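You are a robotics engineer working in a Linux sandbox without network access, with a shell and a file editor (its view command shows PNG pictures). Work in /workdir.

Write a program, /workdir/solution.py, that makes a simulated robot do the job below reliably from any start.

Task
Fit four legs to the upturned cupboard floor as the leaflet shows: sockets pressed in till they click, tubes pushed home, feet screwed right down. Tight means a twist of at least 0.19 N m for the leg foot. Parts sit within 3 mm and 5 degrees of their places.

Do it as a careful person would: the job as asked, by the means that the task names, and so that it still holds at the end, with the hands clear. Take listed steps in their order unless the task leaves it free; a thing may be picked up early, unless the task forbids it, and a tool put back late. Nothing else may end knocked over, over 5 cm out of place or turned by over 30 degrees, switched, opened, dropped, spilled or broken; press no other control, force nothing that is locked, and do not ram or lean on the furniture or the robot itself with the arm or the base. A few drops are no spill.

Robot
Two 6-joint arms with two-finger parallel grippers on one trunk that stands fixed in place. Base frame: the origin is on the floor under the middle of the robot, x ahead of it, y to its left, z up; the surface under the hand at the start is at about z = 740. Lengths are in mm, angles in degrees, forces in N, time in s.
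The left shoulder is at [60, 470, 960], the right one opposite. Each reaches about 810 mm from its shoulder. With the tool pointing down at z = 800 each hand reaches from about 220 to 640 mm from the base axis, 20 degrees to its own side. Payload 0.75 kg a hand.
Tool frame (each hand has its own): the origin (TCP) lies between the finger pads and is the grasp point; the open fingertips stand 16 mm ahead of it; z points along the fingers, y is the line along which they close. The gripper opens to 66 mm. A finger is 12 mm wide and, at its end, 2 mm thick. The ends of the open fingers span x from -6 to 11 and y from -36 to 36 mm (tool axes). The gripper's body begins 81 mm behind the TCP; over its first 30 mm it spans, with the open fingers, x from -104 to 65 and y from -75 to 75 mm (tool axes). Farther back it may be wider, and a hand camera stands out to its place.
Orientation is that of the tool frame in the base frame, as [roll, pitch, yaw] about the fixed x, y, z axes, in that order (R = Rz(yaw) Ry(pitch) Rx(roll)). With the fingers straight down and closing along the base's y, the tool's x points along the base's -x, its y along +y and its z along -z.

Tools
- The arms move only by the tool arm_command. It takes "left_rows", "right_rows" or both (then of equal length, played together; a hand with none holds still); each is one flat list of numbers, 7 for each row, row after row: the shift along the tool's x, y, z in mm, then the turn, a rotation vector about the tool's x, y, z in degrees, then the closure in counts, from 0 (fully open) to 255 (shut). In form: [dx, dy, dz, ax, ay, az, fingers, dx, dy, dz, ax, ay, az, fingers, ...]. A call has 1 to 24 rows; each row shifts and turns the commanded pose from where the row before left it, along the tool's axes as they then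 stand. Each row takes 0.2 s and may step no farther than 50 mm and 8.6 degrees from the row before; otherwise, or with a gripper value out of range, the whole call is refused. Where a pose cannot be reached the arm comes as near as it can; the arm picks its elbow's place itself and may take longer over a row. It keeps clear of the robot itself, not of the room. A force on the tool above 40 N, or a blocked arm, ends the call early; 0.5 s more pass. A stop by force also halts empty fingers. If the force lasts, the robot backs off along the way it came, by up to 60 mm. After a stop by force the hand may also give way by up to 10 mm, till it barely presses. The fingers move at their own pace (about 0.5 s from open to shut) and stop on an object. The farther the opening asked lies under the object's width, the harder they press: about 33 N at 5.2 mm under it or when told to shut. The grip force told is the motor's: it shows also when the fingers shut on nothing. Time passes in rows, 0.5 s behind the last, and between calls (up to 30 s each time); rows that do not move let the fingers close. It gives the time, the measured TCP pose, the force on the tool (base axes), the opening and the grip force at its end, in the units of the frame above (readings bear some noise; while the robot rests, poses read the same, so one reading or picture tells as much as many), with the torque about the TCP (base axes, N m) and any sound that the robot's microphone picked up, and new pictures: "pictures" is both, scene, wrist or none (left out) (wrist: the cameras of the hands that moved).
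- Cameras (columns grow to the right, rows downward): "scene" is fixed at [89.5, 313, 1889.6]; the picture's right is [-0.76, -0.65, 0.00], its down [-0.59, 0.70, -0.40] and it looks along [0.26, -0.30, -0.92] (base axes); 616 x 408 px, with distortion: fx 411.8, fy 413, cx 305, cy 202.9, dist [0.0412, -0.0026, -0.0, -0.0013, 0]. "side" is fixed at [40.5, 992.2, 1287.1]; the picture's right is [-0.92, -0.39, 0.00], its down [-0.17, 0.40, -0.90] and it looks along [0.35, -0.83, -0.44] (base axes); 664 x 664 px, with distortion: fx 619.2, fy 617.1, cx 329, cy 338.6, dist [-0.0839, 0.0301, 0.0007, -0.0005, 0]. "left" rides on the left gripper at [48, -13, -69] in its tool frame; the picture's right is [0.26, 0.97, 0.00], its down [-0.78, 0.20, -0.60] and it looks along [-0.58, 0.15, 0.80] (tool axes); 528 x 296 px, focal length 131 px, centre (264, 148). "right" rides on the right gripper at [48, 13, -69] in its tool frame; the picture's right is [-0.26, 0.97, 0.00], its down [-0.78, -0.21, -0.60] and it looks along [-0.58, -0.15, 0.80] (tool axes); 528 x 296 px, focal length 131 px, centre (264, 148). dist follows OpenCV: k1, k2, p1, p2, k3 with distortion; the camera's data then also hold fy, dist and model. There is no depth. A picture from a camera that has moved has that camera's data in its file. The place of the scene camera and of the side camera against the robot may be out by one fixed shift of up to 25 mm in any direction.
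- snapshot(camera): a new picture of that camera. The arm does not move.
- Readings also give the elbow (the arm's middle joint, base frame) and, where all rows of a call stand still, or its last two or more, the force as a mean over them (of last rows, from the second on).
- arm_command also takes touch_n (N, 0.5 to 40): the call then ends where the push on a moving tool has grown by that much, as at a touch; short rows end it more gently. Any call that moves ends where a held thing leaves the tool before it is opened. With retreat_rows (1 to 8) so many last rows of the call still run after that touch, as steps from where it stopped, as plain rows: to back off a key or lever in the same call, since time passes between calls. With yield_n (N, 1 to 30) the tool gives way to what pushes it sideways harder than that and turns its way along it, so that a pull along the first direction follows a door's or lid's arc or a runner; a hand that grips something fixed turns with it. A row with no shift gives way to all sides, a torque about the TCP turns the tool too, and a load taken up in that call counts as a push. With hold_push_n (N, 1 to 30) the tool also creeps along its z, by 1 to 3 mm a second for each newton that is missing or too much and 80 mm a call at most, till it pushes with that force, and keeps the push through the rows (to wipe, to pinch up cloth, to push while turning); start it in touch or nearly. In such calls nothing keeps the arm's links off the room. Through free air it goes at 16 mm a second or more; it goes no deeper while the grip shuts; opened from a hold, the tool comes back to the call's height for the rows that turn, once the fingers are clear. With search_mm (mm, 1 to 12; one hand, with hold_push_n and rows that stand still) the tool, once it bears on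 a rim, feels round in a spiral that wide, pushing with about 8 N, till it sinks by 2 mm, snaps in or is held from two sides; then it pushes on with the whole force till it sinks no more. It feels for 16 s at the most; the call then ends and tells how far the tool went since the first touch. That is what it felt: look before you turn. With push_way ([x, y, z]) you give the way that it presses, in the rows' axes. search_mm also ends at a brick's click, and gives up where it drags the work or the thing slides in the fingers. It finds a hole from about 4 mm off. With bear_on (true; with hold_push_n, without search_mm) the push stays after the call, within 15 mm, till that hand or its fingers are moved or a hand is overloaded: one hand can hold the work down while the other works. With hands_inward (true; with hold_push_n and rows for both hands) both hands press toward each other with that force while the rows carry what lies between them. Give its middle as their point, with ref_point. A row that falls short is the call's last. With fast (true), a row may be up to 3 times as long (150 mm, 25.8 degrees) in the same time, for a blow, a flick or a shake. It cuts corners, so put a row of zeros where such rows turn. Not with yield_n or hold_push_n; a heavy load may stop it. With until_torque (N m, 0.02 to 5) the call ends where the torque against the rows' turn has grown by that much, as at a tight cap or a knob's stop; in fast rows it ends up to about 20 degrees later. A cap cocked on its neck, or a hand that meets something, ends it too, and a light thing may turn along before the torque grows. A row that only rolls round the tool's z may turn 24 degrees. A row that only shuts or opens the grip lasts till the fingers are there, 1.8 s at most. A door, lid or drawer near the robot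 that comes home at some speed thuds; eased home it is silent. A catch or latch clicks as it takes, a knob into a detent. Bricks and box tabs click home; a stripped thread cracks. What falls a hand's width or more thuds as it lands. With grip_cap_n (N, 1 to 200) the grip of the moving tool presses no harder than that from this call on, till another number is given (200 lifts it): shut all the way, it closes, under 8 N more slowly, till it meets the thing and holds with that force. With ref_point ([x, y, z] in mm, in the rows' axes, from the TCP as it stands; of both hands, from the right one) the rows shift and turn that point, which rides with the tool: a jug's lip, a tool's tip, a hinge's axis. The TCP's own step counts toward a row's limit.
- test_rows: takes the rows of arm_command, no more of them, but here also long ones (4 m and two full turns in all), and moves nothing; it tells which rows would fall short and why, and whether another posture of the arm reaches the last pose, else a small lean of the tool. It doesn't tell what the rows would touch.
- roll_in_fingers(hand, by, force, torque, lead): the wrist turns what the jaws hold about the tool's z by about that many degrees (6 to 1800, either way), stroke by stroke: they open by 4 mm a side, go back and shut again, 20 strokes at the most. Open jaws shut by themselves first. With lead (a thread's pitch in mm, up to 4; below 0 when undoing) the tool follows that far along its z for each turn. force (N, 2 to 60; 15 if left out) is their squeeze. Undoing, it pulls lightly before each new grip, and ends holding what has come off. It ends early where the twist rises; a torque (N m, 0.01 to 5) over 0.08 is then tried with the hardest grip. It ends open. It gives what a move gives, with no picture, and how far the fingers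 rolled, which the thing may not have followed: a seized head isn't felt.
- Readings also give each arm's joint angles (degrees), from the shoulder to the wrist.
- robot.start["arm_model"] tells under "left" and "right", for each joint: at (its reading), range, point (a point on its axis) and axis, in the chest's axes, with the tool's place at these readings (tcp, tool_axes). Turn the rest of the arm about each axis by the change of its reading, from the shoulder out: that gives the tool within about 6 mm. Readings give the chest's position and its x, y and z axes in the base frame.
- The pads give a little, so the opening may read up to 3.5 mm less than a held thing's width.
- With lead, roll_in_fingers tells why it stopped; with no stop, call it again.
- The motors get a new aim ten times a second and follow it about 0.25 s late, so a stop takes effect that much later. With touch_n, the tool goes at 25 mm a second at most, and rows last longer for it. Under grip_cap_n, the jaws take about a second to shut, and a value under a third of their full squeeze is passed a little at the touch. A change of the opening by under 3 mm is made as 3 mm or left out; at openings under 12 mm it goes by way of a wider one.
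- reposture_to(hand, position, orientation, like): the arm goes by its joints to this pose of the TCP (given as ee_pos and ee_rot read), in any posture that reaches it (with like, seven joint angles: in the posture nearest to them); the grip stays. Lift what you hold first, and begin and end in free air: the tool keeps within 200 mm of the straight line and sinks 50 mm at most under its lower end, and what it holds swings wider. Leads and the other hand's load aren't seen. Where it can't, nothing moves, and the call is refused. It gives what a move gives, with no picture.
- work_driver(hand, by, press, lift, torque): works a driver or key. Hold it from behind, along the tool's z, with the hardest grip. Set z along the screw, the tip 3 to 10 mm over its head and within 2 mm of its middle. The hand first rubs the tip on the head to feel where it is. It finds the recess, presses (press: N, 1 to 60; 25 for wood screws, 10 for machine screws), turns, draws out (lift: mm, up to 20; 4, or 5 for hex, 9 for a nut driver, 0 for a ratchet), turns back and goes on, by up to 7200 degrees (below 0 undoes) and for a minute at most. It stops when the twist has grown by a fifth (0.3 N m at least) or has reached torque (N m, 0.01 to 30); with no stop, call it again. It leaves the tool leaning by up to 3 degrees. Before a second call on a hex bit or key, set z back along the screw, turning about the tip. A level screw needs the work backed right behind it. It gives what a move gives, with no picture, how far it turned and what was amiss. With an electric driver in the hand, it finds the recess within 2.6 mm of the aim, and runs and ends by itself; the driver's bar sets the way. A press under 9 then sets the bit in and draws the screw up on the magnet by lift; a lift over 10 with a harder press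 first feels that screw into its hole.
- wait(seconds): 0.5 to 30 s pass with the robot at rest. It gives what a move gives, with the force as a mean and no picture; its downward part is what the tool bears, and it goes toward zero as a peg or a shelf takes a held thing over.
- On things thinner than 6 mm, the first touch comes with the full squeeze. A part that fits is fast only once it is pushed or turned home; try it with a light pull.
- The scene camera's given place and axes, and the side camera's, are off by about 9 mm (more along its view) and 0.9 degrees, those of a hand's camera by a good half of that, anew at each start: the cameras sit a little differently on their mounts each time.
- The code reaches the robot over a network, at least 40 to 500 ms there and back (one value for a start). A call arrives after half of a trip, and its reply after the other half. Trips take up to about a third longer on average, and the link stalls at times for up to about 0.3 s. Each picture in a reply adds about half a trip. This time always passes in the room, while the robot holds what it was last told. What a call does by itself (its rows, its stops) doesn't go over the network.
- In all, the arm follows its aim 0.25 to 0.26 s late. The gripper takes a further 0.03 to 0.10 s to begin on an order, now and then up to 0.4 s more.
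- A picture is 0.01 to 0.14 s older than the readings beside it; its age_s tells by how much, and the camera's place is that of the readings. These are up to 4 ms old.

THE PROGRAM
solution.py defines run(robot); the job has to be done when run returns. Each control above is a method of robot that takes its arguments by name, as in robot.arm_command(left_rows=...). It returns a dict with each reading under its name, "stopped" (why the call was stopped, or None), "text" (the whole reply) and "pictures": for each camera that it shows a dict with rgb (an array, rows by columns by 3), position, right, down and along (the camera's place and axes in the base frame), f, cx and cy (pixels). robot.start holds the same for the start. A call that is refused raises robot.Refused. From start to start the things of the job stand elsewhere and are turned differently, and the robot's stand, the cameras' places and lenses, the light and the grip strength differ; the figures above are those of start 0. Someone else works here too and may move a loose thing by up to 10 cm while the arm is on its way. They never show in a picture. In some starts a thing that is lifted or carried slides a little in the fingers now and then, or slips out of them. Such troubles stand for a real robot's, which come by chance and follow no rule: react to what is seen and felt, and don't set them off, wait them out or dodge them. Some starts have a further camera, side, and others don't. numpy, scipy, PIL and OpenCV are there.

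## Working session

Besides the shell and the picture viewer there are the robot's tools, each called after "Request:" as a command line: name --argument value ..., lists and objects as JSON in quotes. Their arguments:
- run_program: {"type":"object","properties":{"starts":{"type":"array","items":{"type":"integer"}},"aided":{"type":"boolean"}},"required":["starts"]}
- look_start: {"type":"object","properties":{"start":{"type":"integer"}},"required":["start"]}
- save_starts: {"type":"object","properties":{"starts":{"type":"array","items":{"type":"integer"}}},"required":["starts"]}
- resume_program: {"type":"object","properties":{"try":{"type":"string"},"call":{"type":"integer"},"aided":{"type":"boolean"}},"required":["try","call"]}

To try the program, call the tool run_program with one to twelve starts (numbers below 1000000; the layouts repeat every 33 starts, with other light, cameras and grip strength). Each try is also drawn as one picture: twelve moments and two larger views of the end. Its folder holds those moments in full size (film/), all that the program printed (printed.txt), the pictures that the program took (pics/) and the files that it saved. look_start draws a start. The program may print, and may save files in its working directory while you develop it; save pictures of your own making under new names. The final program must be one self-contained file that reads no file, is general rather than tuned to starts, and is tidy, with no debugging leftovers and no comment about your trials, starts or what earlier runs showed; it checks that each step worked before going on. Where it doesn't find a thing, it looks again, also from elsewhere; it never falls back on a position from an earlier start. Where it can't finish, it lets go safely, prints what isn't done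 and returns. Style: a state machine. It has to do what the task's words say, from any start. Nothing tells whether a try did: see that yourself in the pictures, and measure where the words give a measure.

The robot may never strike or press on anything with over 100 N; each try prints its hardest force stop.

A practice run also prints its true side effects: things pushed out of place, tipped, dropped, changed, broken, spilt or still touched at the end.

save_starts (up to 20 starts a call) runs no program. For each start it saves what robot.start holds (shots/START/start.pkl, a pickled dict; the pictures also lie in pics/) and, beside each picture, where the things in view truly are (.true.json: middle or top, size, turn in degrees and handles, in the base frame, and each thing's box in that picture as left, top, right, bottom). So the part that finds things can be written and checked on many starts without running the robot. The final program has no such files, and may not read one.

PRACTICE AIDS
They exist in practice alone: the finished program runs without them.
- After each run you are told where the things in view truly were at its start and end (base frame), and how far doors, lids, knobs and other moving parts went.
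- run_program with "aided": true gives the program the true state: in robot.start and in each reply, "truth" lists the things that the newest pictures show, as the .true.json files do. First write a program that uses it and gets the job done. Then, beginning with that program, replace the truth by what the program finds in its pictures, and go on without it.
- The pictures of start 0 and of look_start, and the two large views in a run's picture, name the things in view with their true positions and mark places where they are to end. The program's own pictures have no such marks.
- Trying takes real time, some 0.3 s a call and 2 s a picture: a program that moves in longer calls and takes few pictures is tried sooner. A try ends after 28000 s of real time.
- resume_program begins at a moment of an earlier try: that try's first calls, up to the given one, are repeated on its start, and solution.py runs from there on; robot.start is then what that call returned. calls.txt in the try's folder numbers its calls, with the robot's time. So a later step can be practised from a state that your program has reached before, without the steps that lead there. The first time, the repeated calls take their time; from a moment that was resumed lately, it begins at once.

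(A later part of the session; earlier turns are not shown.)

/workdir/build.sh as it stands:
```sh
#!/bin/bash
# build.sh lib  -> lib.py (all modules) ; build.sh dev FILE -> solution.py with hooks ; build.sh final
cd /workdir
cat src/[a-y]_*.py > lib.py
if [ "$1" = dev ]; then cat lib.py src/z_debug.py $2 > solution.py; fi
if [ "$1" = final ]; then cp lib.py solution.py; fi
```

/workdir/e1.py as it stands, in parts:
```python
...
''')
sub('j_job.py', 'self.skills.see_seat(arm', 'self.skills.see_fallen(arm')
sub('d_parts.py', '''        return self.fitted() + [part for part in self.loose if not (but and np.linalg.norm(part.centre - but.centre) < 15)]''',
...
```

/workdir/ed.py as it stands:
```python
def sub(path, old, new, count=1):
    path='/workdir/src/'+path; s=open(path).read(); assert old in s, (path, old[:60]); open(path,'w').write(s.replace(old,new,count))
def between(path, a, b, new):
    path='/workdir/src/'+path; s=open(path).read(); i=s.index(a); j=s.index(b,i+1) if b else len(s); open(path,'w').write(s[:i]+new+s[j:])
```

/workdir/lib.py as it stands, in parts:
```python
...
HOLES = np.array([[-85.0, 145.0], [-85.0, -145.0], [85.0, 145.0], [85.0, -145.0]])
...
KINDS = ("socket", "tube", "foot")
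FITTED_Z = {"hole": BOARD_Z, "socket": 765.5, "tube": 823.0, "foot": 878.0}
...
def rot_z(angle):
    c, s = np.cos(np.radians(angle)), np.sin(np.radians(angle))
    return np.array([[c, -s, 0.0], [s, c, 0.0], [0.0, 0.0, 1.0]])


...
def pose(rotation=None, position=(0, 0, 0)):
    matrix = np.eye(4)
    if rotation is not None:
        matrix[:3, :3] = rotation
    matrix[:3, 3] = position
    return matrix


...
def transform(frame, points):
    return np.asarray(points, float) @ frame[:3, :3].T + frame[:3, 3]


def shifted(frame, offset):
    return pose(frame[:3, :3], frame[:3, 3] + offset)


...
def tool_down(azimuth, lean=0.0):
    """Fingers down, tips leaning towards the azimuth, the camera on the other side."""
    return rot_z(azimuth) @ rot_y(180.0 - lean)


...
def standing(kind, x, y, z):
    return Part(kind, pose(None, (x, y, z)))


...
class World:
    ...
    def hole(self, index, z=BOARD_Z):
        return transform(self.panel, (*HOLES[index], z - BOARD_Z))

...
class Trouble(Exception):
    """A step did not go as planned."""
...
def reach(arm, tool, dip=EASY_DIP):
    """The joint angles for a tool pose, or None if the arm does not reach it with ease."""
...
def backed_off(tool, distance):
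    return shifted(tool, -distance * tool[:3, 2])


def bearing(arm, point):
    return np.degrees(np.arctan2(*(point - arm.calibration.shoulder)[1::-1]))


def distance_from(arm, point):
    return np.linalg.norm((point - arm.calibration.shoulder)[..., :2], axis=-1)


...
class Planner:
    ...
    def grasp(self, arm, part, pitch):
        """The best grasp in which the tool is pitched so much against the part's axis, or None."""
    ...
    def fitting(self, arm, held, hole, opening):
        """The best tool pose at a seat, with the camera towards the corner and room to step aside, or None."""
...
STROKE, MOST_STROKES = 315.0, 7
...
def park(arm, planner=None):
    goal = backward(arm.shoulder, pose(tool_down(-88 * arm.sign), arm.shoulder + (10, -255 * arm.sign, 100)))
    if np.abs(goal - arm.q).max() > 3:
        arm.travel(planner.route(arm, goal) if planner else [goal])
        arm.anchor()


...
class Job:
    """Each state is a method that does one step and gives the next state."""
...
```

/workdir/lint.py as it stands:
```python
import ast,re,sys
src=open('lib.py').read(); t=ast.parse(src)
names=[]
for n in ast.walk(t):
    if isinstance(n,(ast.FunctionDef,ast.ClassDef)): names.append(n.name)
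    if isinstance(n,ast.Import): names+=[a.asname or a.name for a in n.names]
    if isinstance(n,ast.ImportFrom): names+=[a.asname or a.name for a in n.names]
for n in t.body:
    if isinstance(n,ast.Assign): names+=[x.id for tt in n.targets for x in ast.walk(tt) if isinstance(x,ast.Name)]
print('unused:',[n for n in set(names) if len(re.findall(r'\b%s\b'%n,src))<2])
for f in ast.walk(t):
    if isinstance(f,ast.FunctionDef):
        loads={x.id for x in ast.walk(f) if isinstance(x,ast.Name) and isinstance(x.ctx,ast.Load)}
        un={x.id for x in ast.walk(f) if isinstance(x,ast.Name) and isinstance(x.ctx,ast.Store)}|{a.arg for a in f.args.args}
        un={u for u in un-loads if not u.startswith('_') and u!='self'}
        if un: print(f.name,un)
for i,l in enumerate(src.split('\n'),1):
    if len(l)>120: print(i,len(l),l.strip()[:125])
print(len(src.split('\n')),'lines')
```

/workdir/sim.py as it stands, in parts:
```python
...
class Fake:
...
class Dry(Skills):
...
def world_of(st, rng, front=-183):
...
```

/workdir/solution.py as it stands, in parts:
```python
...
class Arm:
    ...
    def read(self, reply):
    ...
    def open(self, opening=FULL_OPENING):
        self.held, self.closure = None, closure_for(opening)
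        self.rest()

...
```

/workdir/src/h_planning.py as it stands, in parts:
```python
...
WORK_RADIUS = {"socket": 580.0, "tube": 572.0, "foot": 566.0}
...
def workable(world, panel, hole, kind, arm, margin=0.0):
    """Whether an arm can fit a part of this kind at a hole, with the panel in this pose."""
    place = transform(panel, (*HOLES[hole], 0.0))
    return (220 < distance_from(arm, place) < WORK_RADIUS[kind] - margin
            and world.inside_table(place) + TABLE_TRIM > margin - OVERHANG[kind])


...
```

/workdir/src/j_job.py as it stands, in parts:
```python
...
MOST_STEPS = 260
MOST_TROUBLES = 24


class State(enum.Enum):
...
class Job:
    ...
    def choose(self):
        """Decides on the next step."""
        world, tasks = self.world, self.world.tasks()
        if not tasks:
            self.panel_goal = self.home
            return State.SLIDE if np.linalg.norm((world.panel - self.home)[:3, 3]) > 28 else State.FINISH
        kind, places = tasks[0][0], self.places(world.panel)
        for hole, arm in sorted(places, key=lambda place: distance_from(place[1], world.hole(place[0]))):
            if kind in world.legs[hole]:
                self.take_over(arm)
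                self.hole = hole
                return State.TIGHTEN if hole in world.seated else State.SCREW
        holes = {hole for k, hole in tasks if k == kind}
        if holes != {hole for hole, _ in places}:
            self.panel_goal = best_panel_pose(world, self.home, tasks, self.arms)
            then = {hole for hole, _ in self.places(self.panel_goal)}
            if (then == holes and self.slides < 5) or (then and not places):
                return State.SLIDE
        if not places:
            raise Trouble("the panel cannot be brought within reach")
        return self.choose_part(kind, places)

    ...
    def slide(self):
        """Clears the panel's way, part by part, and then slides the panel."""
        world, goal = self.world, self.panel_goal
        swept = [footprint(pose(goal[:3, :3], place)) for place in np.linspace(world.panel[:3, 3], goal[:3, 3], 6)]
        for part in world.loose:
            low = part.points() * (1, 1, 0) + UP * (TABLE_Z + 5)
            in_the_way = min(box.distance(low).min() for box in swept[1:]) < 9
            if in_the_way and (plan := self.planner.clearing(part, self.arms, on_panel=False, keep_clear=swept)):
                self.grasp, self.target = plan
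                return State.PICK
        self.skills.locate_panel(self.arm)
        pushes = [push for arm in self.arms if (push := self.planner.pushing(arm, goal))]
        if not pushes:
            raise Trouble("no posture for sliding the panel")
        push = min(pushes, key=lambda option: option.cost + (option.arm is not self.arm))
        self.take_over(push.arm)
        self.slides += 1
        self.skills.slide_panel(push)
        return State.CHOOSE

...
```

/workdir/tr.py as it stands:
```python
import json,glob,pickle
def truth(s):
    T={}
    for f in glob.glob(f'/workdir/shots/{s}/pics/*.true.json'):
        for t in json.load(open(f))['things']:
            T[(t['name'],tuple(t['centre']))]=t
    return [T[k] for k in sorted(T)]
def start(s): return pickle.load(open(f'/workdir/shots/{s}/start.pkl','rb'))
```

```bash
cd /workdir && cat sim.py | head -120; grep -n "def fitting" -A32 src/h_planning.py
```

```text
"""Planner dry run: the skills teleport things, but plan all routes and postures."""
from tr import *
from t1 import *
import lib, sys, multiprocessing as mp
class Fake:
    class Refused(Exception): pass
    def __init__(s, st): s.start = start(st)
def travel(self, route): self.q = np.array(route[-1]); self.aim = self.q.copy()
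Arm.travel = travel; Arm.anchor = lambda s: None
def _open(s, o=66.): s.held = None; s.opening = o; s.closure = 0
Arm.open = _open
def put(arm, tool): arm.q = arm.calibration.joints(tool)
class Dry(Skills):
    log = []
    def pick(s, g):
        a = g.arm; a.open(g.opening); s.go(a, backed_off(g.tool, 55))
        part = min(s.world.loose, key=lambda p: np.linalg.norm(p.centre - g.part.centre)); s.world.loose.remove(part)
        a.held = g.held; a.opening = g.width; a.closure = 255; put(a, shifted(g.tool, UP * 30)); s.log.append('%s%s%s' % (a.side[0].upper(), part.kind[0], '(%d)' % g.pitch if g.pitch else '')); return True
    def set_down(s, a, target, opening):
        s.go(a, shifted(s.planner.placing(a, a.held, target, a.opening + 10), UP * 28)); put(a, backed_off(shifted(a.tool, -UP * 28), 45)); s.world.loose.append(target); a.open(opening); s.log[-1] += '>' + ('t' if target.tilt > 1 else '')
    def fit(s, a, hole):
        k = a.held.kind; s.carry_to_seat(a, hole); put(a, shifted(a.tool_for(standing(k, *s.world.hole(hole, FITTED_Z[k] + ENTRY[k]))), UP * 24))
        ang = angle_between(a.tool[:3, :2] @ a.calibration.given_mount[:2, 3], s.world.corner_way(hole))
        put(a, shifted(a.tool, UP * (45 - 24 - ENTRY[k] + (4 if k == 'foot' else 0)))); a.open(); s.world.legs[hole].append(k); s.log[-1] += '%d' % hole + ('!%d' % ang if ang > 35 else '')
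    def feel_height(s, a): pass
    def screw(s, a, hole):
        grip = s.world.hole(hole, FITTED_Z['foot'] + 12 + 15.5); tool = pose(tool_down(bearing(a, grip)) @ rot_z(-STROKE / 2), grip)
        if reach(a, backed_off(tool, 36)) is None: s.log[-1] += 'NOREACH'
        s.go(a, backed_off(tool, 36)); put(a, backed_off(tool, 24)); s.world.tight.add(hole)
    def locate_panel(s, a): s.look_at(a, s.world.panel[:3, 3], 230.)
    def slide_panel(s, p):
        a = p.arm; a.open(PUSH_OPENING); s.go(a, shifted(p.start, UP * 35)); put(a, shifted(p.end, UP * 35))
        c = transform(s.world.panel, CENTRE_OF_WEIGHT); tip = transform(p.tool, UP * 15); s.world.panel = about(c, rot_z(np.degrees(np.cross(tip - c, p.way)[2] / TURNING_AREA)), p.way) @ s.world.panel; s.log.append('slide%s%s(l%d s%d y%d r%d)' % (a.side[0].upper(), (s.world.panel - s.home)[:2, 3].round().astype(int).tolist(), angle_between(p.tool[:3, 2], -UP), p.slope, (p.end - s.world.panel)[1, 3], yaw_of(s.world.panel)))
    def look_at(s, arm, point, distance=200., aside=0.):
        arm.look = lambda: None; return super().look_at(arm, point, distance, aside)
def world_of(st, rng, front=-183):
    T = truth(st); c = [t for t in T if 'panel' in t['name']][0]['centre']; P = flat_pose(c[0], c[1] + 11, 758, 0)
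    W = World(P, transform(P, [(front, -654, -18), (500, -654, -18), (500, 638, -18), (front, 638, -18)]))
    W.racks = [Box(shifted(P, (9, y, -2)), (*-RACK_HALF, -16), (*RACK_HALF, 0)) for y in (270, -295)]
    W.leaflets = pickle.load(open('maps.pkl', 'rb'))[st].leaflets
    for t in T:
        k = t['name'].split()[-1]
        if k in KINDS and all(np.hypot(*(p.centre - t['centre'])[:2]) > 10 for p in W.loose):
            W.loose.append(resting(k, 30, rng.uniform(0, 360), np.array([*t['centre'][:2], 740.])) if t['tilt'] > 10 else standing(k, *t['centre'][:2], np.mean(t['foot_top_z'])))
    return W
def one(st, change=None):
    rng = np.random.default_rng(st); job = Job(Fake(st)); W = job.world = world_of(st, rng); job.home = W.panel; job.skills = Dry(W); job.skills.log = []; job.skills.home = W.panel; job.planner = job.skills.planner
    if change: change(W, rng)
    for a in job.arms: park(a)
    state = State.CHOOSE; t0 = time.time(); n = len(W.loose)
    while state not in (State.DONE, State.RECOVER) and job.steps < 110: state = job.step(state)
    return '%2d %s n%d %.0fs %s %s' % (st, job.home[:2, 3].astype(int), n, time.time() - t0, ' '.join(job.skills.log), 'OK' if len(W.tight) == 4 and state is State.DONE else 'FAIL %s' % job.troubles)
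if __name__ == '__main__':
    with mp.Pool(2) as p:
        for r in p.imap(one, [int(a) for a in sys.argv[1:]] or range(33)): print(r, flush=True)
259:    def fitting(self, arm, held, hole, opening):
260-        """The best tool pose at a seat, with the camera towards the corner and room to step aside, or None."""
261-        tools = tools_for(held, at_mouth(self.world, hole, held.kind))
262-        rooms = self.room([shifted(tool, UP * 16 + step_aside(arm, tool, held.kind)) for tool in tools], opening, held)
263-        tools = [tool for tool, room in zip(tools, rooms) if room > 9]
264-        corner = self.world.corner_way(hole)
265-        extras = [max(0, angle_between(camera_side(arm, tool), corner) - 15) / 12 for tool in tools]
266-        best = self.easiest(arm, [[tool, shifted(tool, UP * 24)] for tool in tools], opening, extras=extras)
267-        return tools[best[0]] if best else None
268-
269-    def pushing(self, arm, goal):
270-        """The best push with the shut fingers on an edge that moves the panel towards the goal, or None."""
271-        panel = self.world.panel
272-        wanted = transform(inverse(panel), goal[:3, 3])
273-        axis = int(abs(wanted[1]) > abs(wanted[0]))
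274-        ahead = np.eye(3)[axis] * np.sign(wanted[axis])
275-        across, distance = np.cross(UP, ahead), abs(wanted[axis])
276-        slant = np.clip(wanted @ across / distance, -0.25, 0.25)
277-        block = footprint(panel)
278-        depth = abs((block.low if wanted[axis] > 0 else block.high)[axis] - CENTRE_OF_WEIGHT[axis])
279-        steer = np.clip(np.radians(yaw_of(panel) - yaw_of(goal)) * TURNING_AREA / distance, -60, 60)
280-        way, outward = panel[:3, :3] @ (ahead + across * slant), -panel[:3, :3] @ ahead
281-        for gap, miss in itertools.product(PUSH_GAPS, range(0, 141, 20)):
282-            pushes = []
283-            for aside, lean, roll in itertools.product({miss, -miss}, PUSH_LEANS, PUSH_ROLLS):
284-                edge = transform(panel, CENTRE_OF_WEIGHT - ahead * depth + across * (steer + aside - slant * depth))
285-                edge[2] = LIP_Z if ahead[1] > 0 else BOARD_Z
286-                for azimuth in (bearing(arm, edge), np.degrees(np.arctan2(outward[1], outward[0]))):
287-                    tool, slope = against_edge(tool_down(azimuth, lean) @ rot_z(roll), edge, -outward)
288-                    length = min(distance, np.radians(4) * TURNING_AREA / max(miss, 1))
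289-                    push = Push(arm, tool, gap, way * length, slope, miss / 8 + lean / 15 + 2 * (PUSH_GAPS[0] - gap))
290-                    if reach(arm, push.end) is not None:
291-                        pushes.append(push)
```

```bash
cd /workdir && ./build.sh lib && cat > t57.py <<'EOF'
from sim import *
rng=np.random.default_rng(0)
job = Job(Fake(10)); W = job.world = world_of(10, rng); W.loose=[]
sk=Dry(W); pl=sk.planner
arm=job.arms[0]; park(arm)
base=W.panel.copy()
for r in (190,200,205,210,215,220,230):
    # put hole 0 at distance r from the left shoulder
    hs=[transform(base,(*h,0)) for h in HOLES]
    k=int(np.argmin([distance_from(arm,h) for h in hs]))
    d=hs[k][:2]-np.array([60,470.]); 
    for ang in (-20,-35,-50):
        tgt=np.array([60,470.])+r*np.array([np.cos(np.radians(ang)),np.sin(np.radians(ang))])
        W.panel=shifted(base,(*(tgt-hs[k][:2]),0)); W.racks=[]
        res=[]
        for kind in KINDS:
            part=standing(kind,400,400,740.)
            g=pl.grasp(arm,part,0)
            res.append(pl.fitting(arm,g.held,k,g.width+12) is not None)
        grip = W.hole(k, FITTED_Z['foot'] + 12 + 15.5)
        ok=[reach(arm, backed_off(pose(tool_down(bearing(arm, grip)) @ rot_z(s*STROKE / 2), grip), b)) is not None for s in (-1,1) for b in (0,36)]
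        print(r,ang,round(distance_from(arm,W.hole(k))),res,ok)
EOF
OMP_NUM_THREADS=1 python3 t57.py
```

```text
Traceback (most recent call last):
  File "/workdir/t57.py", line 19, in <module>
    res.append(pl.fitting(arm,g.held,k,g.width+12) is not None)
                              ^^^^^^
AttributeError: 'NoneType' object has no attribute 'held'
```

```bash
cd /workdir && sed -i 's/part=standing(kind,400,400,740.)/part=standing(kind,450,620,740.)/; s/g=pl.grasp(arm,part,0)/g=Planner(replace(W,panel=base)).grasp(arm,standing(kind,420,520,740.),0)/' t57.py && OMP_NUM_THREADS=1 python3 t57.py
```

```text
Traceback (most recent call last):
  File "/workdir/t57.py", line 19, in <module>
    res.append(pl.fitting(arm,g.held,k,g.width+12) is not None)
                              ^^^^^^
AttributeError: 'NoneType' object has no attribute 'held'
```

```bash
cd /workdir && grep -n "    def grasp(" -A34 src/h_planning.py; grep -n "def standing" -A6 src/*.py
```

```text
236:    def grasp(self, arm, part, pitch):
237-        """The best grasp in which the tool is pitched so much against the part's axis, or None."""
238-        height = grip_height(part.kind, pitch)
239-        width = grip_width(part.kind, height)
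240-        tools = [part.frame @ pose(tool_down(spin, pitch), UP * height) for spin in SPINS]
241-        short = SHALLOW[part.kind] if abs(pitch) > 45 or part.tilt > 60 else 0.0
242-        tools = [backed_off(tool, short) for tool in tools if angle_between(tool[:3, 2], -UP) < 64]
243-        options = [[tool, backed_off(tool, 25), backed_off(tool, 55), shifted(tool, UP * 35)] for tool in tools]
244-        for opening in sorted({min(FULL_OPENING, width + extra) for extra in (20, 12)}, reverse=True):
245-            best = self.easiest(arm, options, opening, but=part, dip=UTMOST_DIP if short else EASY_DIP)
246-            if best:
247-                tool = tools[best[0]]
248-                cost = best[1] + min(abs(pitch), 180 - abs(pitch)) / 12 + angle_between(tool[:3, 2], -UP) / 20
249-                return Grasp(arm, part, tool, pitch, width, opening, cost)
250-        return None
251-
252-    def placing(self, arm, held, target, opening, but=None, gap=2.0):
253-        """The best tool pose in which the held part is the target, or at most a gap above it; or None."""
254-        tools = tools_for(held, target)
255-        options = [[shifted(tool, UP * gap), shifted(tool, UP * 28), backed_off(tool, 28)] for tool in tools]
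256-        best = self.easiest(arm, options, opening, but=but)
257-        return tools[best[0]] if best else None
258-
259-    def fitting(self, arm, held, hole, opening):
260-        """The best tool pose at a seat, with the camera towards the corner and room to step aside, or None."""
261-        tools = tools_for(held, at_mouth(self.world, hole, held.kind))
262-        rooms = self.room([shifted(tool, UP * 16 + step_aside(arm, tool, held.kind)) for tool in tools], opening, held)
263-        tools = [tool for tool, room in zip(tools, rooms) if room > 9]
264-        corner = self.world.corner_way(hole)
265-        extras = [max(0, angle_between(camera_side(arm, tool), corner) - 15) / 12 for tool in tools]
266-        best = self.easiest(arm, [[tool, shifted(tool, UP * 24)] for tool in tools], opening, extras=extras)
267-        return tools[best[0]] if best else None
268-
269-    def pushing(self, arm, goal):
270-        """The best push with the shut fingers on an edge that moves the panel towards the goal, or None."""
src/d_parts.py:96:def standing(kind, x, y, z):
src/d_parts.py-97-    return Part(kind, pose(None, (x, y, z)))
src/d_parts.py-98-
src/d_parts.py-99-
src/d_parts.py-100-def resting(kind, tilt, direction, place):
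src/d_parts.py-101-    """A part that is tilted towards a direction and has its lowest point at the place's height."""
src/d_parts.py-102-    part = Part(kind, pose(rot_z(direction) @ rot_y(tilt)))
```

```bash
cd /workdir && cat > t57.py <<'EOF'
from sim import *
rng=np.random.default_rng(0)
job = Job(Fake(10)); W = job.world = world_of(10, rng); W.loose=[]; W.leaflets=[]
sk=Dry(W); pl=sk.planner
arm=job.arms[0]; park(arm)
base=W.panel.copy(); W.racks=[]
G={k:pl.grasp(arm,standing(k,base[0,3]-60,base[1,3]+80,758.),0) for k in KINDS}
print(base[:3,3],{k:g is not None for k,g in G.items()})
for r in (190,200,205,210,215,220,230):
    hs=[transform(base,(*h,0)) for h in HOLES]
    k=int(np.argmin([distance_from(arm,h) for h in hs]))
    for ang in (-20,-35,-50):
        tgt=np.array([60,470.])+r*np.array([np.cos(np.radians(ang)),np.sin(np.radians(ang))])
        W.panel=shifted(base,(*(tgt-hs[k][:2]),0))
        res=[pl.fitting(arm,g.held,k,g.width+12) is not None for g in G.values()]
        grip = W.hole(k, FITTED_Z['foot'] + 12 + 15.5)
        ok=[reach(arm, backed_off(pose(tool_down(bearing(arm, grip)) @ rot_z(s*STROKE / 2), grip), b)) is not None for s in (-1,1) for b in (0,36)]
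        print(r,ang,round(distance_from(arm,W.hole(k))),res,ok)
EOF
OMP_NUM_THREADS=1 python3 t57.py
```

```text
[460. 170. 758.] {'socket': True, 'tube': True, 'foot': False}Traceback (most recent call last):
  File "/workdir/t57.py", line 15, in <module>
    res=[pl.fitting(arm,g.held,k,g.width+12) is not None for g in G.values()]
                        ^^^^^^
AttributeError: 'NoneType' object has no attribute 'held'
```

```bash
cd /workdir && sed -i 's/base\[1,3\]+80,758.)/base[1,3]+80,790.)/' t57.py && OMP_NUM_THREADS=1 python3 t57.py
```

```text
[460. 170. 758.] {'socket': True, 'tube': True, 'foot': True}
190 -20 190 [False, True, True] [True, True, True, True]
190 -35 190 [False, True, True] [True, True, True, True]
190 -50 190 [False, False, True] [True, True, True, True]
200 -20 200 [False, True, True] [True, True, True, True]
200 -35 200 [False, True, True] [True, True, True, True]
200 -50 200 [False, False, True] [True, True, True, True]
205 -20 205 [True, True, True] [True, True, True, True]
205 -35 205 [False, True, True] [True, True, True, True]
205 -50 205 [False, False, True] [True, True, True, True]
210 -20 210 [True, True, True] [True, True, True, True]
210 -35 210 [False, True, True] [True, True, True, True]
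210 -50 210 [False, False, True] [True, True, True, True]
215 -20 215 [True, True, True] [True, True, True, True]
215 -35 215 [False, True, True] [True, True, True, True]
215 -50 215 [False, False, True] [True, True, True, True]
220 -20 220 [True, True, True] [True, True, True, True]
220 -35 220 [False, True, True] [True, True, True, True]
220 -50 220 [False, False, True] [True, True, True, True]
230 -20 230 [True, True, True] [True, True, True, True]
230 -35 230 [False, True, True] [True, True, True, True]
230 -50 230 [False, True, True] [True, True, True, True]
```

```bash
cd /workdir && cp -r src src_bak_ctx6 && python3 - <<'EOF'
from ed import *
sub('h_planning.py', """    return (220 < distance_from(arm, place) < WORK_RADIUS[kind] - margin
""", """    nearest = 220.0 if margin else 208.0
    return (nearest < distance_from(arm, place) < WORK_RADIUS[kind] - margin
""")
sub('j_job.py', "MOST_TROUBLES = 24\n", "MOST_TROUBLES = 24\nMOST_SLIDES = 5\n")
sub('j_job.py', "self.slides < 5)", "self.slides < MOST_SLIDES)")
sub('j_job.py', """        if not pushes:
            raise Trouble("no posture for sliding the panel")
""", """        if not pushes:
            self.slides = MOST_SLIDES
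            raise Trouble("no posture for sliding the panel")
""")
EOF
./build.sh lib; python3 lint.py; (time OMP_NUM_THREADS=1 python3 sim.py > sim.out) 2>&1 | tail -3; grep -c OK sim.out; grep -v 'OK$' sim.out | cut -c1-300
```

```text
unused: []
2532 lines
real	1m55.562s
user	3m41.766s
sys	0m3.429s
33
```

```bash
cd /workdir && ./build.sh final && cp solution.py final_v6.py && python3 -c "import ast;ast.parse(open('solution.py').read())" && grep -n "open(\|pickle\|print(" solution.py | head -20; head -40 solution.py
```

```text
1357:    def open(self, opening=FULL_OPENING):
1650:        block = footprint(panel)
1783:def footprint(panel):
1812:        if way.max() > 7 and world.inside_table(place) > 12 and footprint(panel).distance(rim).min() > 10:
1882:                    arm.open()
1995:        arm.open(PUSH_OPENING)
2007:        arm.open()
2014:        arm.open(grasp.opening)
2021:                arm.open(grasp.opening)
2072:        arm.open(opening)
2102:                arm.open(min(FULL_OPENING, arm.opening + step))
2191:        arm.open()
2275:        arm.open(PUSH_OPENING)
2452:        swept = [footprint(pose(goal[:3, :3], place)) for place in np.linspace(world.panel[:3, 3], goal[:3, 3], 6)]
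2493:            print(f"Not sure: the foot of leg {self.hole + 1} may not be tight")
2525:            print("Not done:", ", ".join(f"{kind} of leg {hole + 1}" for kind, hole in tasks))
2526:            print("Last trouble:", self.troubles[-1] if self.troubles else "too many steps")
"""Fits four legs (socket, tube, foot) to an upturned cupboard floor with two soft arms.

The scene camera maps the table, the hand cameras calibrate the arms on the panel and guide
every grasp and insertion, and a state machine works through the steps of the leaflet.
Lengths are in mm, angles in degrees, forces in N; poses are 4 x 4 matrices in the base frame.
"""
import collections
import contextlib
import enum
import functools
import itertools
from dataclasses import dataclass, field, replace

import cv2
import numpy as np
from scipy.ndimage import map_coordinates
from scipy.optimize import least_squares
from scipy.spatial.transform import Rotation

# ---------------------------------------------------------------------------------------------
# Sizes of the things
# ---------------------------------------------------------------------------------------------

TABLE_Z = 740.0
BOARD_Z = 758.0
LIP_Z = 776.0
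RACK_Z = 756.0

# The panel's frame has its origin in the middle of the board's top, with the lip towards -y.
BOARD_HALF = np.array([130.0, 200.0])
LIP_WIDTH = 22.0
HOLE_RADIUS = 7.7
HOLES = np.array([[-85.0, 145.0], [-85.0, -145.0], [85.0, 145.0], [85.0, -145.0]])

# Each part is a stack of cylinders (radius, from, to) along its axis, from its middle; a hole is a disc.
SHAPES = {
    "hole": np.array([[HOLE_RADIUS, -0.1, 0.1]]),
    "socket": np.array([[7.0, -20.5, -7.5], [29.0, -7.5, -2.5], [20.0, -2.5, 20.5]]),
    "tube": np.array([[15.0, -60.0, -37.0], [17.0, -37.0, 60.0]]),
    "foot": np.array([[21.5, -20.5, 10.5], [28.0, 10.5, 20.5]]),
```

Request:
run_program --starts '[191,170,174,175,189,180]'

```text
start 191: the program ran to its end; ended at 3054 s after 1598 calls; force stops 1, the hardest at 40 N; side effects: none; picture: runs/059_start191/film.png
truly, at the start (base frame, mm): leg tube middle [346.0, -27.0, 800.0], turned -168.0 degrees; leg tube middle [475.0, -130.0, 800.0], turned -90.0 degrees; leg tube middle [518.0, -179.0, 800.0], turned 172.0 degrees; leg tube middle [659.0, -284.0, 800.0], turned -52.0 degrees; leg socket middle [359.0, 489.0, 761.0], turned 49.0 degrees; leg foot middle [634.0, 545.0, 760.0], turned 170.0 degrees; leg socket middle [471.0, 492.0, 761.0], turned -66.0 degrees; leg foot middle [446.0, 610.0, 760.0], turned 169.0 degrees; leg socket middle [563.0, 445.0, 763.0], turned -90.0 degrees; leg foot middle [408.0, -215.0, 760.0], turned -167.0 degrees; leg socket middle [721.0, 438.0, 760.0], turned 129.0 degrees; leg foot middle [497.0, -312.0, 760.0], turned -44.0 degrees; cupboard floor panel middle [510.0, 159.0, 758.0], turned -90.0 degrees
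truly, at the end (base frame, mm): leg tube middle [591.0, 324.0, 823.0], turned 107.0 degrees; leg tube middle [421.0, 317.0, 823.0], turned 74.0 degrees; leg tube middle [431.0, 28.0, 823.0], turned -129.0 degrees; leg tube middle [601.0, 34.0, 823.0], turned 107.0 degrees; leg socket middle [432.0, 28.0, 765.0], turned 14.0 degrees; leg foot middle [421.0, 317.0, 878.0], turned -175.0 degrees; leg socket middle [421.0, 318.0, 765.0], turned -118.0 degrees; leg foot middle [591.0, 324.0, 878.0], turned 180.0 degrees; leg socket middle [591.0, 324.0, 765.0], turned 136.0 degrees; leg foot middle [431.0, 28.0, 878.0], turned -112.0 degrees; leg socket middle [602.0, 34.0, 765.0], turned -32.0 degrees; leg foot middle [601.0, 34.0, 878.0], turned -27.0 degrees

start 170: the program ran to its end; ended at 2495 s after 1348 calls; force stops 0; side effects: none; picture: runs/059_start170/film.png
truly, at the start (base frame, mm): leg tube middle [337.0, -255.0, 800.0], turned 101.0 degrees; leg tube middle [475.0, -230.0, 800.0], turned -90.0 degrees; leg tube middle [705.0, -318.0, 800.0], turned 33.0 degrees; leg tube middle [640.0, -303.0, 800.0], turned 10.0 degrees; leg socket middle [387.0, 345.0, 763.0], turned -90.0 degrees; leg foot middle [525.0, 518.0, 760.0], turned -54.0 degrees; leg socket middle [475.0, 345.0, 763.0], turned -90.0 degrees; leg foot middle [396.0, 450.0, 760.0], turned -14.0 degrees; leg socket middle [563.0, 345.0, 763.0], turned -90.0 degrees; leg foot middle [406.0, -387.0, 760.0], turned 60.0 degrees; leg socket middle [711.0, 384.0, 761.0], turned 73.0 degrees; leg foot middle [627.0, -386.0, 760.0], turned 167.0 degrees; cupboard floor panel middle [510.0, 59.0, 758.0], turned -90.0 degrees
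truly, at the end (base frame, mm): leg tube middle [420.0, -67.0, 823.0], turned 168.0 degrees; leg tube middle [600.0, 217.0, 823.0], turned 27.0 degrees; leg tube middle [589.0, -74.0, 823.0], turned -113.0 degrees; leg tube middle [430.0, 222.0, 823.0], turned 83.0 degrees; leg socket middle [420.0, -67.0, 765.0], turned 86.0 degrees; leg foot middle [430.0, 222.0, 878.0], turned -76.0 degrees; leg socket middle [600.0, 216.0, 765.0], turned 137.0 degrees; leg foot middle [600.0, 217.0, 878.0], turned -124.0 degrees; leg socket middle [590.0, -73.0, 765.0], turned -66.0 degrees; leg foot middle [589.0, -74.0, 878.0], turned -86.0 degrees; leg socket middle [430.0, 222.0, 765.0], turned 106.0 degrees; leg foot middle [420.0, -67.0, 878.0], turned -91.0 degrees

start 174: the program ran to its end; ended at 2085 s after 1219 calls; force stops 1, the hardest at 40 N; side effects: none; picture: runs/059_start174/film.png
truly, at the start (base frame, mm): leg tube middle [343.0, -243.0, 800.0], turned 2.0 degrees; leg tube middle [475.0, -280.0, 800.0], turned -90.0 degrees; leg tube middle [574.0, -326.0, 800.0], turned 120.0 degrees; leg tube middle [758.0, -352.0, 800.0], turned 82.0 degrees; leg socket middle [388.0, 356.0, 760.0], turned -126.0 degrees; leg foot middle [391.0, 468.0, 760.0], turned -100.0 degrees; leg socket middle [511.0, 345.0, 761.0], turned -99.0 degrees; leg foot middle [549.0, 479.0, 760.0], turned 153.0 degrees; leg socket middle [607.0, 349.0, 760.0], turned 132.0 degrees; leg foot middle [398.0, -454.0, 760.0], turned 80.0 degrees; leg socket middle [721.0, 309.0, 760.0], turned 45.0 degrees; leg foot middle [618.0, -427.0, 760.0], turned 31.0 degrees
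truly, at the end (base frame, mm): leg tube middle [419.0, -118.0, 823.0], turned 80.0 degrees; leg tube middle [589.0, -121.0, 823.0], turned 158.0 degrees; leg tube middle [593.0, 170.0, 823.0], turned 165.0 degrees; leg tube middle [423.0, 172.0, 823.0], turned -88.0 degrees; leg socket middle [424.0, 172.0, 765.0], turned -144.0 degrees; leg foot middle [423.0, 172.0, 878.0], turned 2.0 degrees; leg socket middle [420.0, -118.0, 765.0], turned 52.0 degrees; leg foot middle [593.0, 170.0, 878.0], turned 113.0 degrees; leg socket middle [594.0, 170.0, 765.0], turned 54.0 degrees; leg foot middle [419.0, -118.0, 878.0], turned -156.0 degrees; leg socket middle [590.0, -120.0, 765.0], turned 87.0 degrees; leg foot middle [589.0, -121.0, 878.0], turned -50.0 degrees

start 175: the program ran to its end; ended at 2262 s after 1300 calls; force stops 0; side effects: none; picture: runs/059_start175/film.png
truly, at the start (base frame, mm): leg tube middle [290.0, -133.0, 800.0], turned 47.0 degrees; leg tube middle [365.0, -84.0, 800.0], turned -98.0 degrees; leg tube middle [472.0, -84.0, 800.0], turned 74.0 degrees; leg tube middle [646.0, -122.0, 800.0], turned 38.0 degrees; leg socket middle [337.0, 445.0, 763.0], turned -90.0 degrees; leg foot middle [551.0, 610.0, 760.0], turned -123.0 degrees; leg socket middle [425.0, 445.0, 763.0], turned -90.0 degrees; leg foot middle [365.0, 592.0, 760.0], turned -124.0 degrees; leg socket middle [513.0, 445.0, 763.0], turned -90.0 degrees; leg foot middle [319.0, -278.0, 760.0], turned -172.0 degrees; leg socket middle [704.0, 451.0, 760.0], turned 77.0 degrees; leg foot middle [541.0, -275.0, 760.0], turned 46.0 degrees; cupboard floor panel middle [460.0, 159.0, 758.0], turned -90.0 degrees
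truly, at the end (base frame, mm): leg tube middle [557.0, 33.0, 823.0], turned -118.0 degrees; leg tube middle [387.0, 25.0, 823.0], turned 71.0 degrees; leg tube middle [543.0, 322.0, 823.0], turned 101.0 degrees; leg tube middle [373.0, 314.0, 823.0], turned -166.0 degrees; leg socket middle [387.0, 25.0, 765.0], turned -90.0 degrees; leg foot middle [543.0, 322.0, 878.0], turned 174.0 degrees; leg socket middle [374.0, 314.0, 765.0], turned -134.0 degrees; leg foot middle [373.0, 314.0, 878.0], turned -122.0 degrees; leg socket middle [544.0, 322.0, 765.0], turned 134.0 degrees; leg foot middle [557.0, 33.0, 878.0], turned -53.0 degrees; leg socket middle [557.0, 33.0, 765.0], turned 178.0 degrees; leg foot middle [387.0, 25.0, 878.0], turned -102.0 degrees

start 189: the program ran to its end; ended at 2033 s after 1181 calls; force stops 1, the hardest at 42 N; side effects: none; picture: runs/059_start189/film.png
truly, at the start (base frame, mm): leg tube middle [288.0, -255.0, 800.0], turned -4.0 degrees; leg tube middle [449.0, -285.0, 800.0], turned 168.0 degrees; leg tube middle [513.0, -330.0, 800.0], turned -90.0 degrees; leg tube middle [625.0, -454.0, 800.0], turned 175.0 degrees; leg socket middle [337.0, 245.0, 763.0], turned -90.0 degrees; leg foot middle [453.0, 384.0, 760.0], turned 162.0 degrees; leg socket middle [425.0, 245.0, 763.0], turned -90.0 degrees; leg foot middle [547.0, 356.0, 760.0], turned -168.0 degrees; leg socket middle [513.0, 245.0, 763.0], turned -90.0 degrees; leg foot middle [388.0, -525.0, 760.0], turned -14.0 degrees; leg socket middle [739.0, 209.0, 760.0], turned -56.0 degrees; leg foot middle [496.0, -462.0, 760.0], turned -31.0 degrees; cupboard floor panel middle [460.0, -41.0, 758.0], turned -90.0 degrees
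truly, at the end (base frame, mm): leg tube middle [368.0, 118.0, 823.0], turned 0.0 degrees; leg tube middle [533.0, -174.0, 823.0], turned -64.0 degrees; leg tube middle [363.0, -172.0, 823.0], turned 18.0 degrees; leg tube middle [538.0, 116.0, 823.0], turned -135.0 degrees; leg socket middle [364.0, -172.0, 766.0], turned -119.0 degrees; leg foot middle [368.0, 118.0, 878.0], turned 108.0 degrees; leg socket middle [368.0, 118.0, 765.0], turned -129.0 degrees; leg foot middle [538.0, 116.0, 878.0], turned 154.0 degrees; leg socket middle [538.0, 116.0, 765.0], turned 160.0 degrees; leg foot middle [363.0, -172.0, 878.0], turned 123.0 degrees; leg socket middle [534.0, -174.0, 765.0], turned -48.0 degrees; leg foot middle [533.0, -174.0, 878.0], turned 126.0 degrees

start 180: the program ran to its end; ended at 2272 s after 1209 calls; force stops 0; side effects: none; picture: runs/059_start180/film.png
truly, at the start (base frame, mm): leg tube middle [287.0, -130.0, 800.0], turned -90.0 degrees; leg tube middle [375.0, -130.0, 800.0], turned -90.0 degrees; leg tube middle [463.0, -130.0, 800.0], turned -90.0 degrees; leg tube middle [557.0, -85.0, 800.0], turned -11.0 degrees; leg socket middle [327.0, 556.0, 760.0], turned -114.0 degrees; leg foot middle [337.0, 673.0, 760.0], turned -113.0 degrees; leg socket middle [375.0, 445.0, 763.0], turned -90.0 degrees; leg foot middle [429.0, 574.0, 760.0], turned -12.0 degrees; leg socket middle [507.0, 495.0, 761.0], turned -27.0 degrees; leg foot middle [647.0, -145.0, 760.0], turned 173.0 degrees; leg socket middle [598.0, 365.0, 760.0], turned 174.0 degrees; leg foot middle [541.0, -320.0, 760.0], turned -51.0 degrees; cupboard floor panel middle [410.0, 159.0, 758.0], turned -90.0 degrees; leaflet middle [758.0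, 235.0, 873.0], turned -87.0 degrees
truly, at the end (base frame, mm): leg tube middle [332.0, 22.0, 823.0], turned -93.0 degrees; leg tube middle [502.0, 29.0, 823.0], turned 4.0 degrees; leg tube middle [320.0, 312.0, 823.0], turned 33.0 degrees; leg tube middle [490.0, 319.0, 823.0], turned -1.0 degrees; leg socket middle [320.0, 312.0, 765.0], turned -132.0 degrees; leg foot middle [320.0, 312.0, 878.0], turned -97.0 degrees; leg socket middle [490.0, 319.0, 766.0], turned 133.0 degrees; leg foot middle [490.0, 319.0, 878.0], turned -110.0 degrees; leg socket middle [332.0, 22.0, 765.0], turned -112.0 degrees; leg foot middle [502.0, 29.0, 878.0], turned 120.0 degrees; leg socket middle [502.0, 29.0, 766.0], turned -54.0 degrees; leg foot middle [332.0, 22.0, 878.0], turned -9.0 degrees
```

```bash
cd /workdir && for d in runs/059_*; do echo "$d: printed: [$(cat $d/printed.txt | head -5)]"; ls $d | tr '\n' ' '; echo; done; head -5 runs/059_start191/calls.txt | cut -c1-250; grep -ci "thud\|crack" runs/059_*/calls.txt
```

```text
runs/059_start170: printed: []
calls.txt film film.png pics printed.txt solution.py 
runs/059_start174: printed: []
calls.txt film film.png pics printed.txt solution.py 
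runs/059_start175: printed: []
calls.txt film film.png pics printed.txt solution.py 
runs/059_start180: printed: []
calls.txt film film.png pics printed.txt solution.py 
runs/059_start189: printed: []
calls.txt film film.png pics printed.txt solution.py 
runs/059_start191: printed: []
calls.txt film film.png pics printed.txt solution.py 
1 0.9 s reposture_to
2 4.1 s arm_command
3 5.1 s reposture_to
4 6.2 s reposture_to
5 9.3 s arm_command
runs/059_start170/calls.txt:0
runs/059_start174/calls.txt:0
runs/059_start175/calls.txt:0
runs/059_start180/calls.txt:0
runs/059_start189/calls.txt:0
runs/059_start191/calls.txt:0
```

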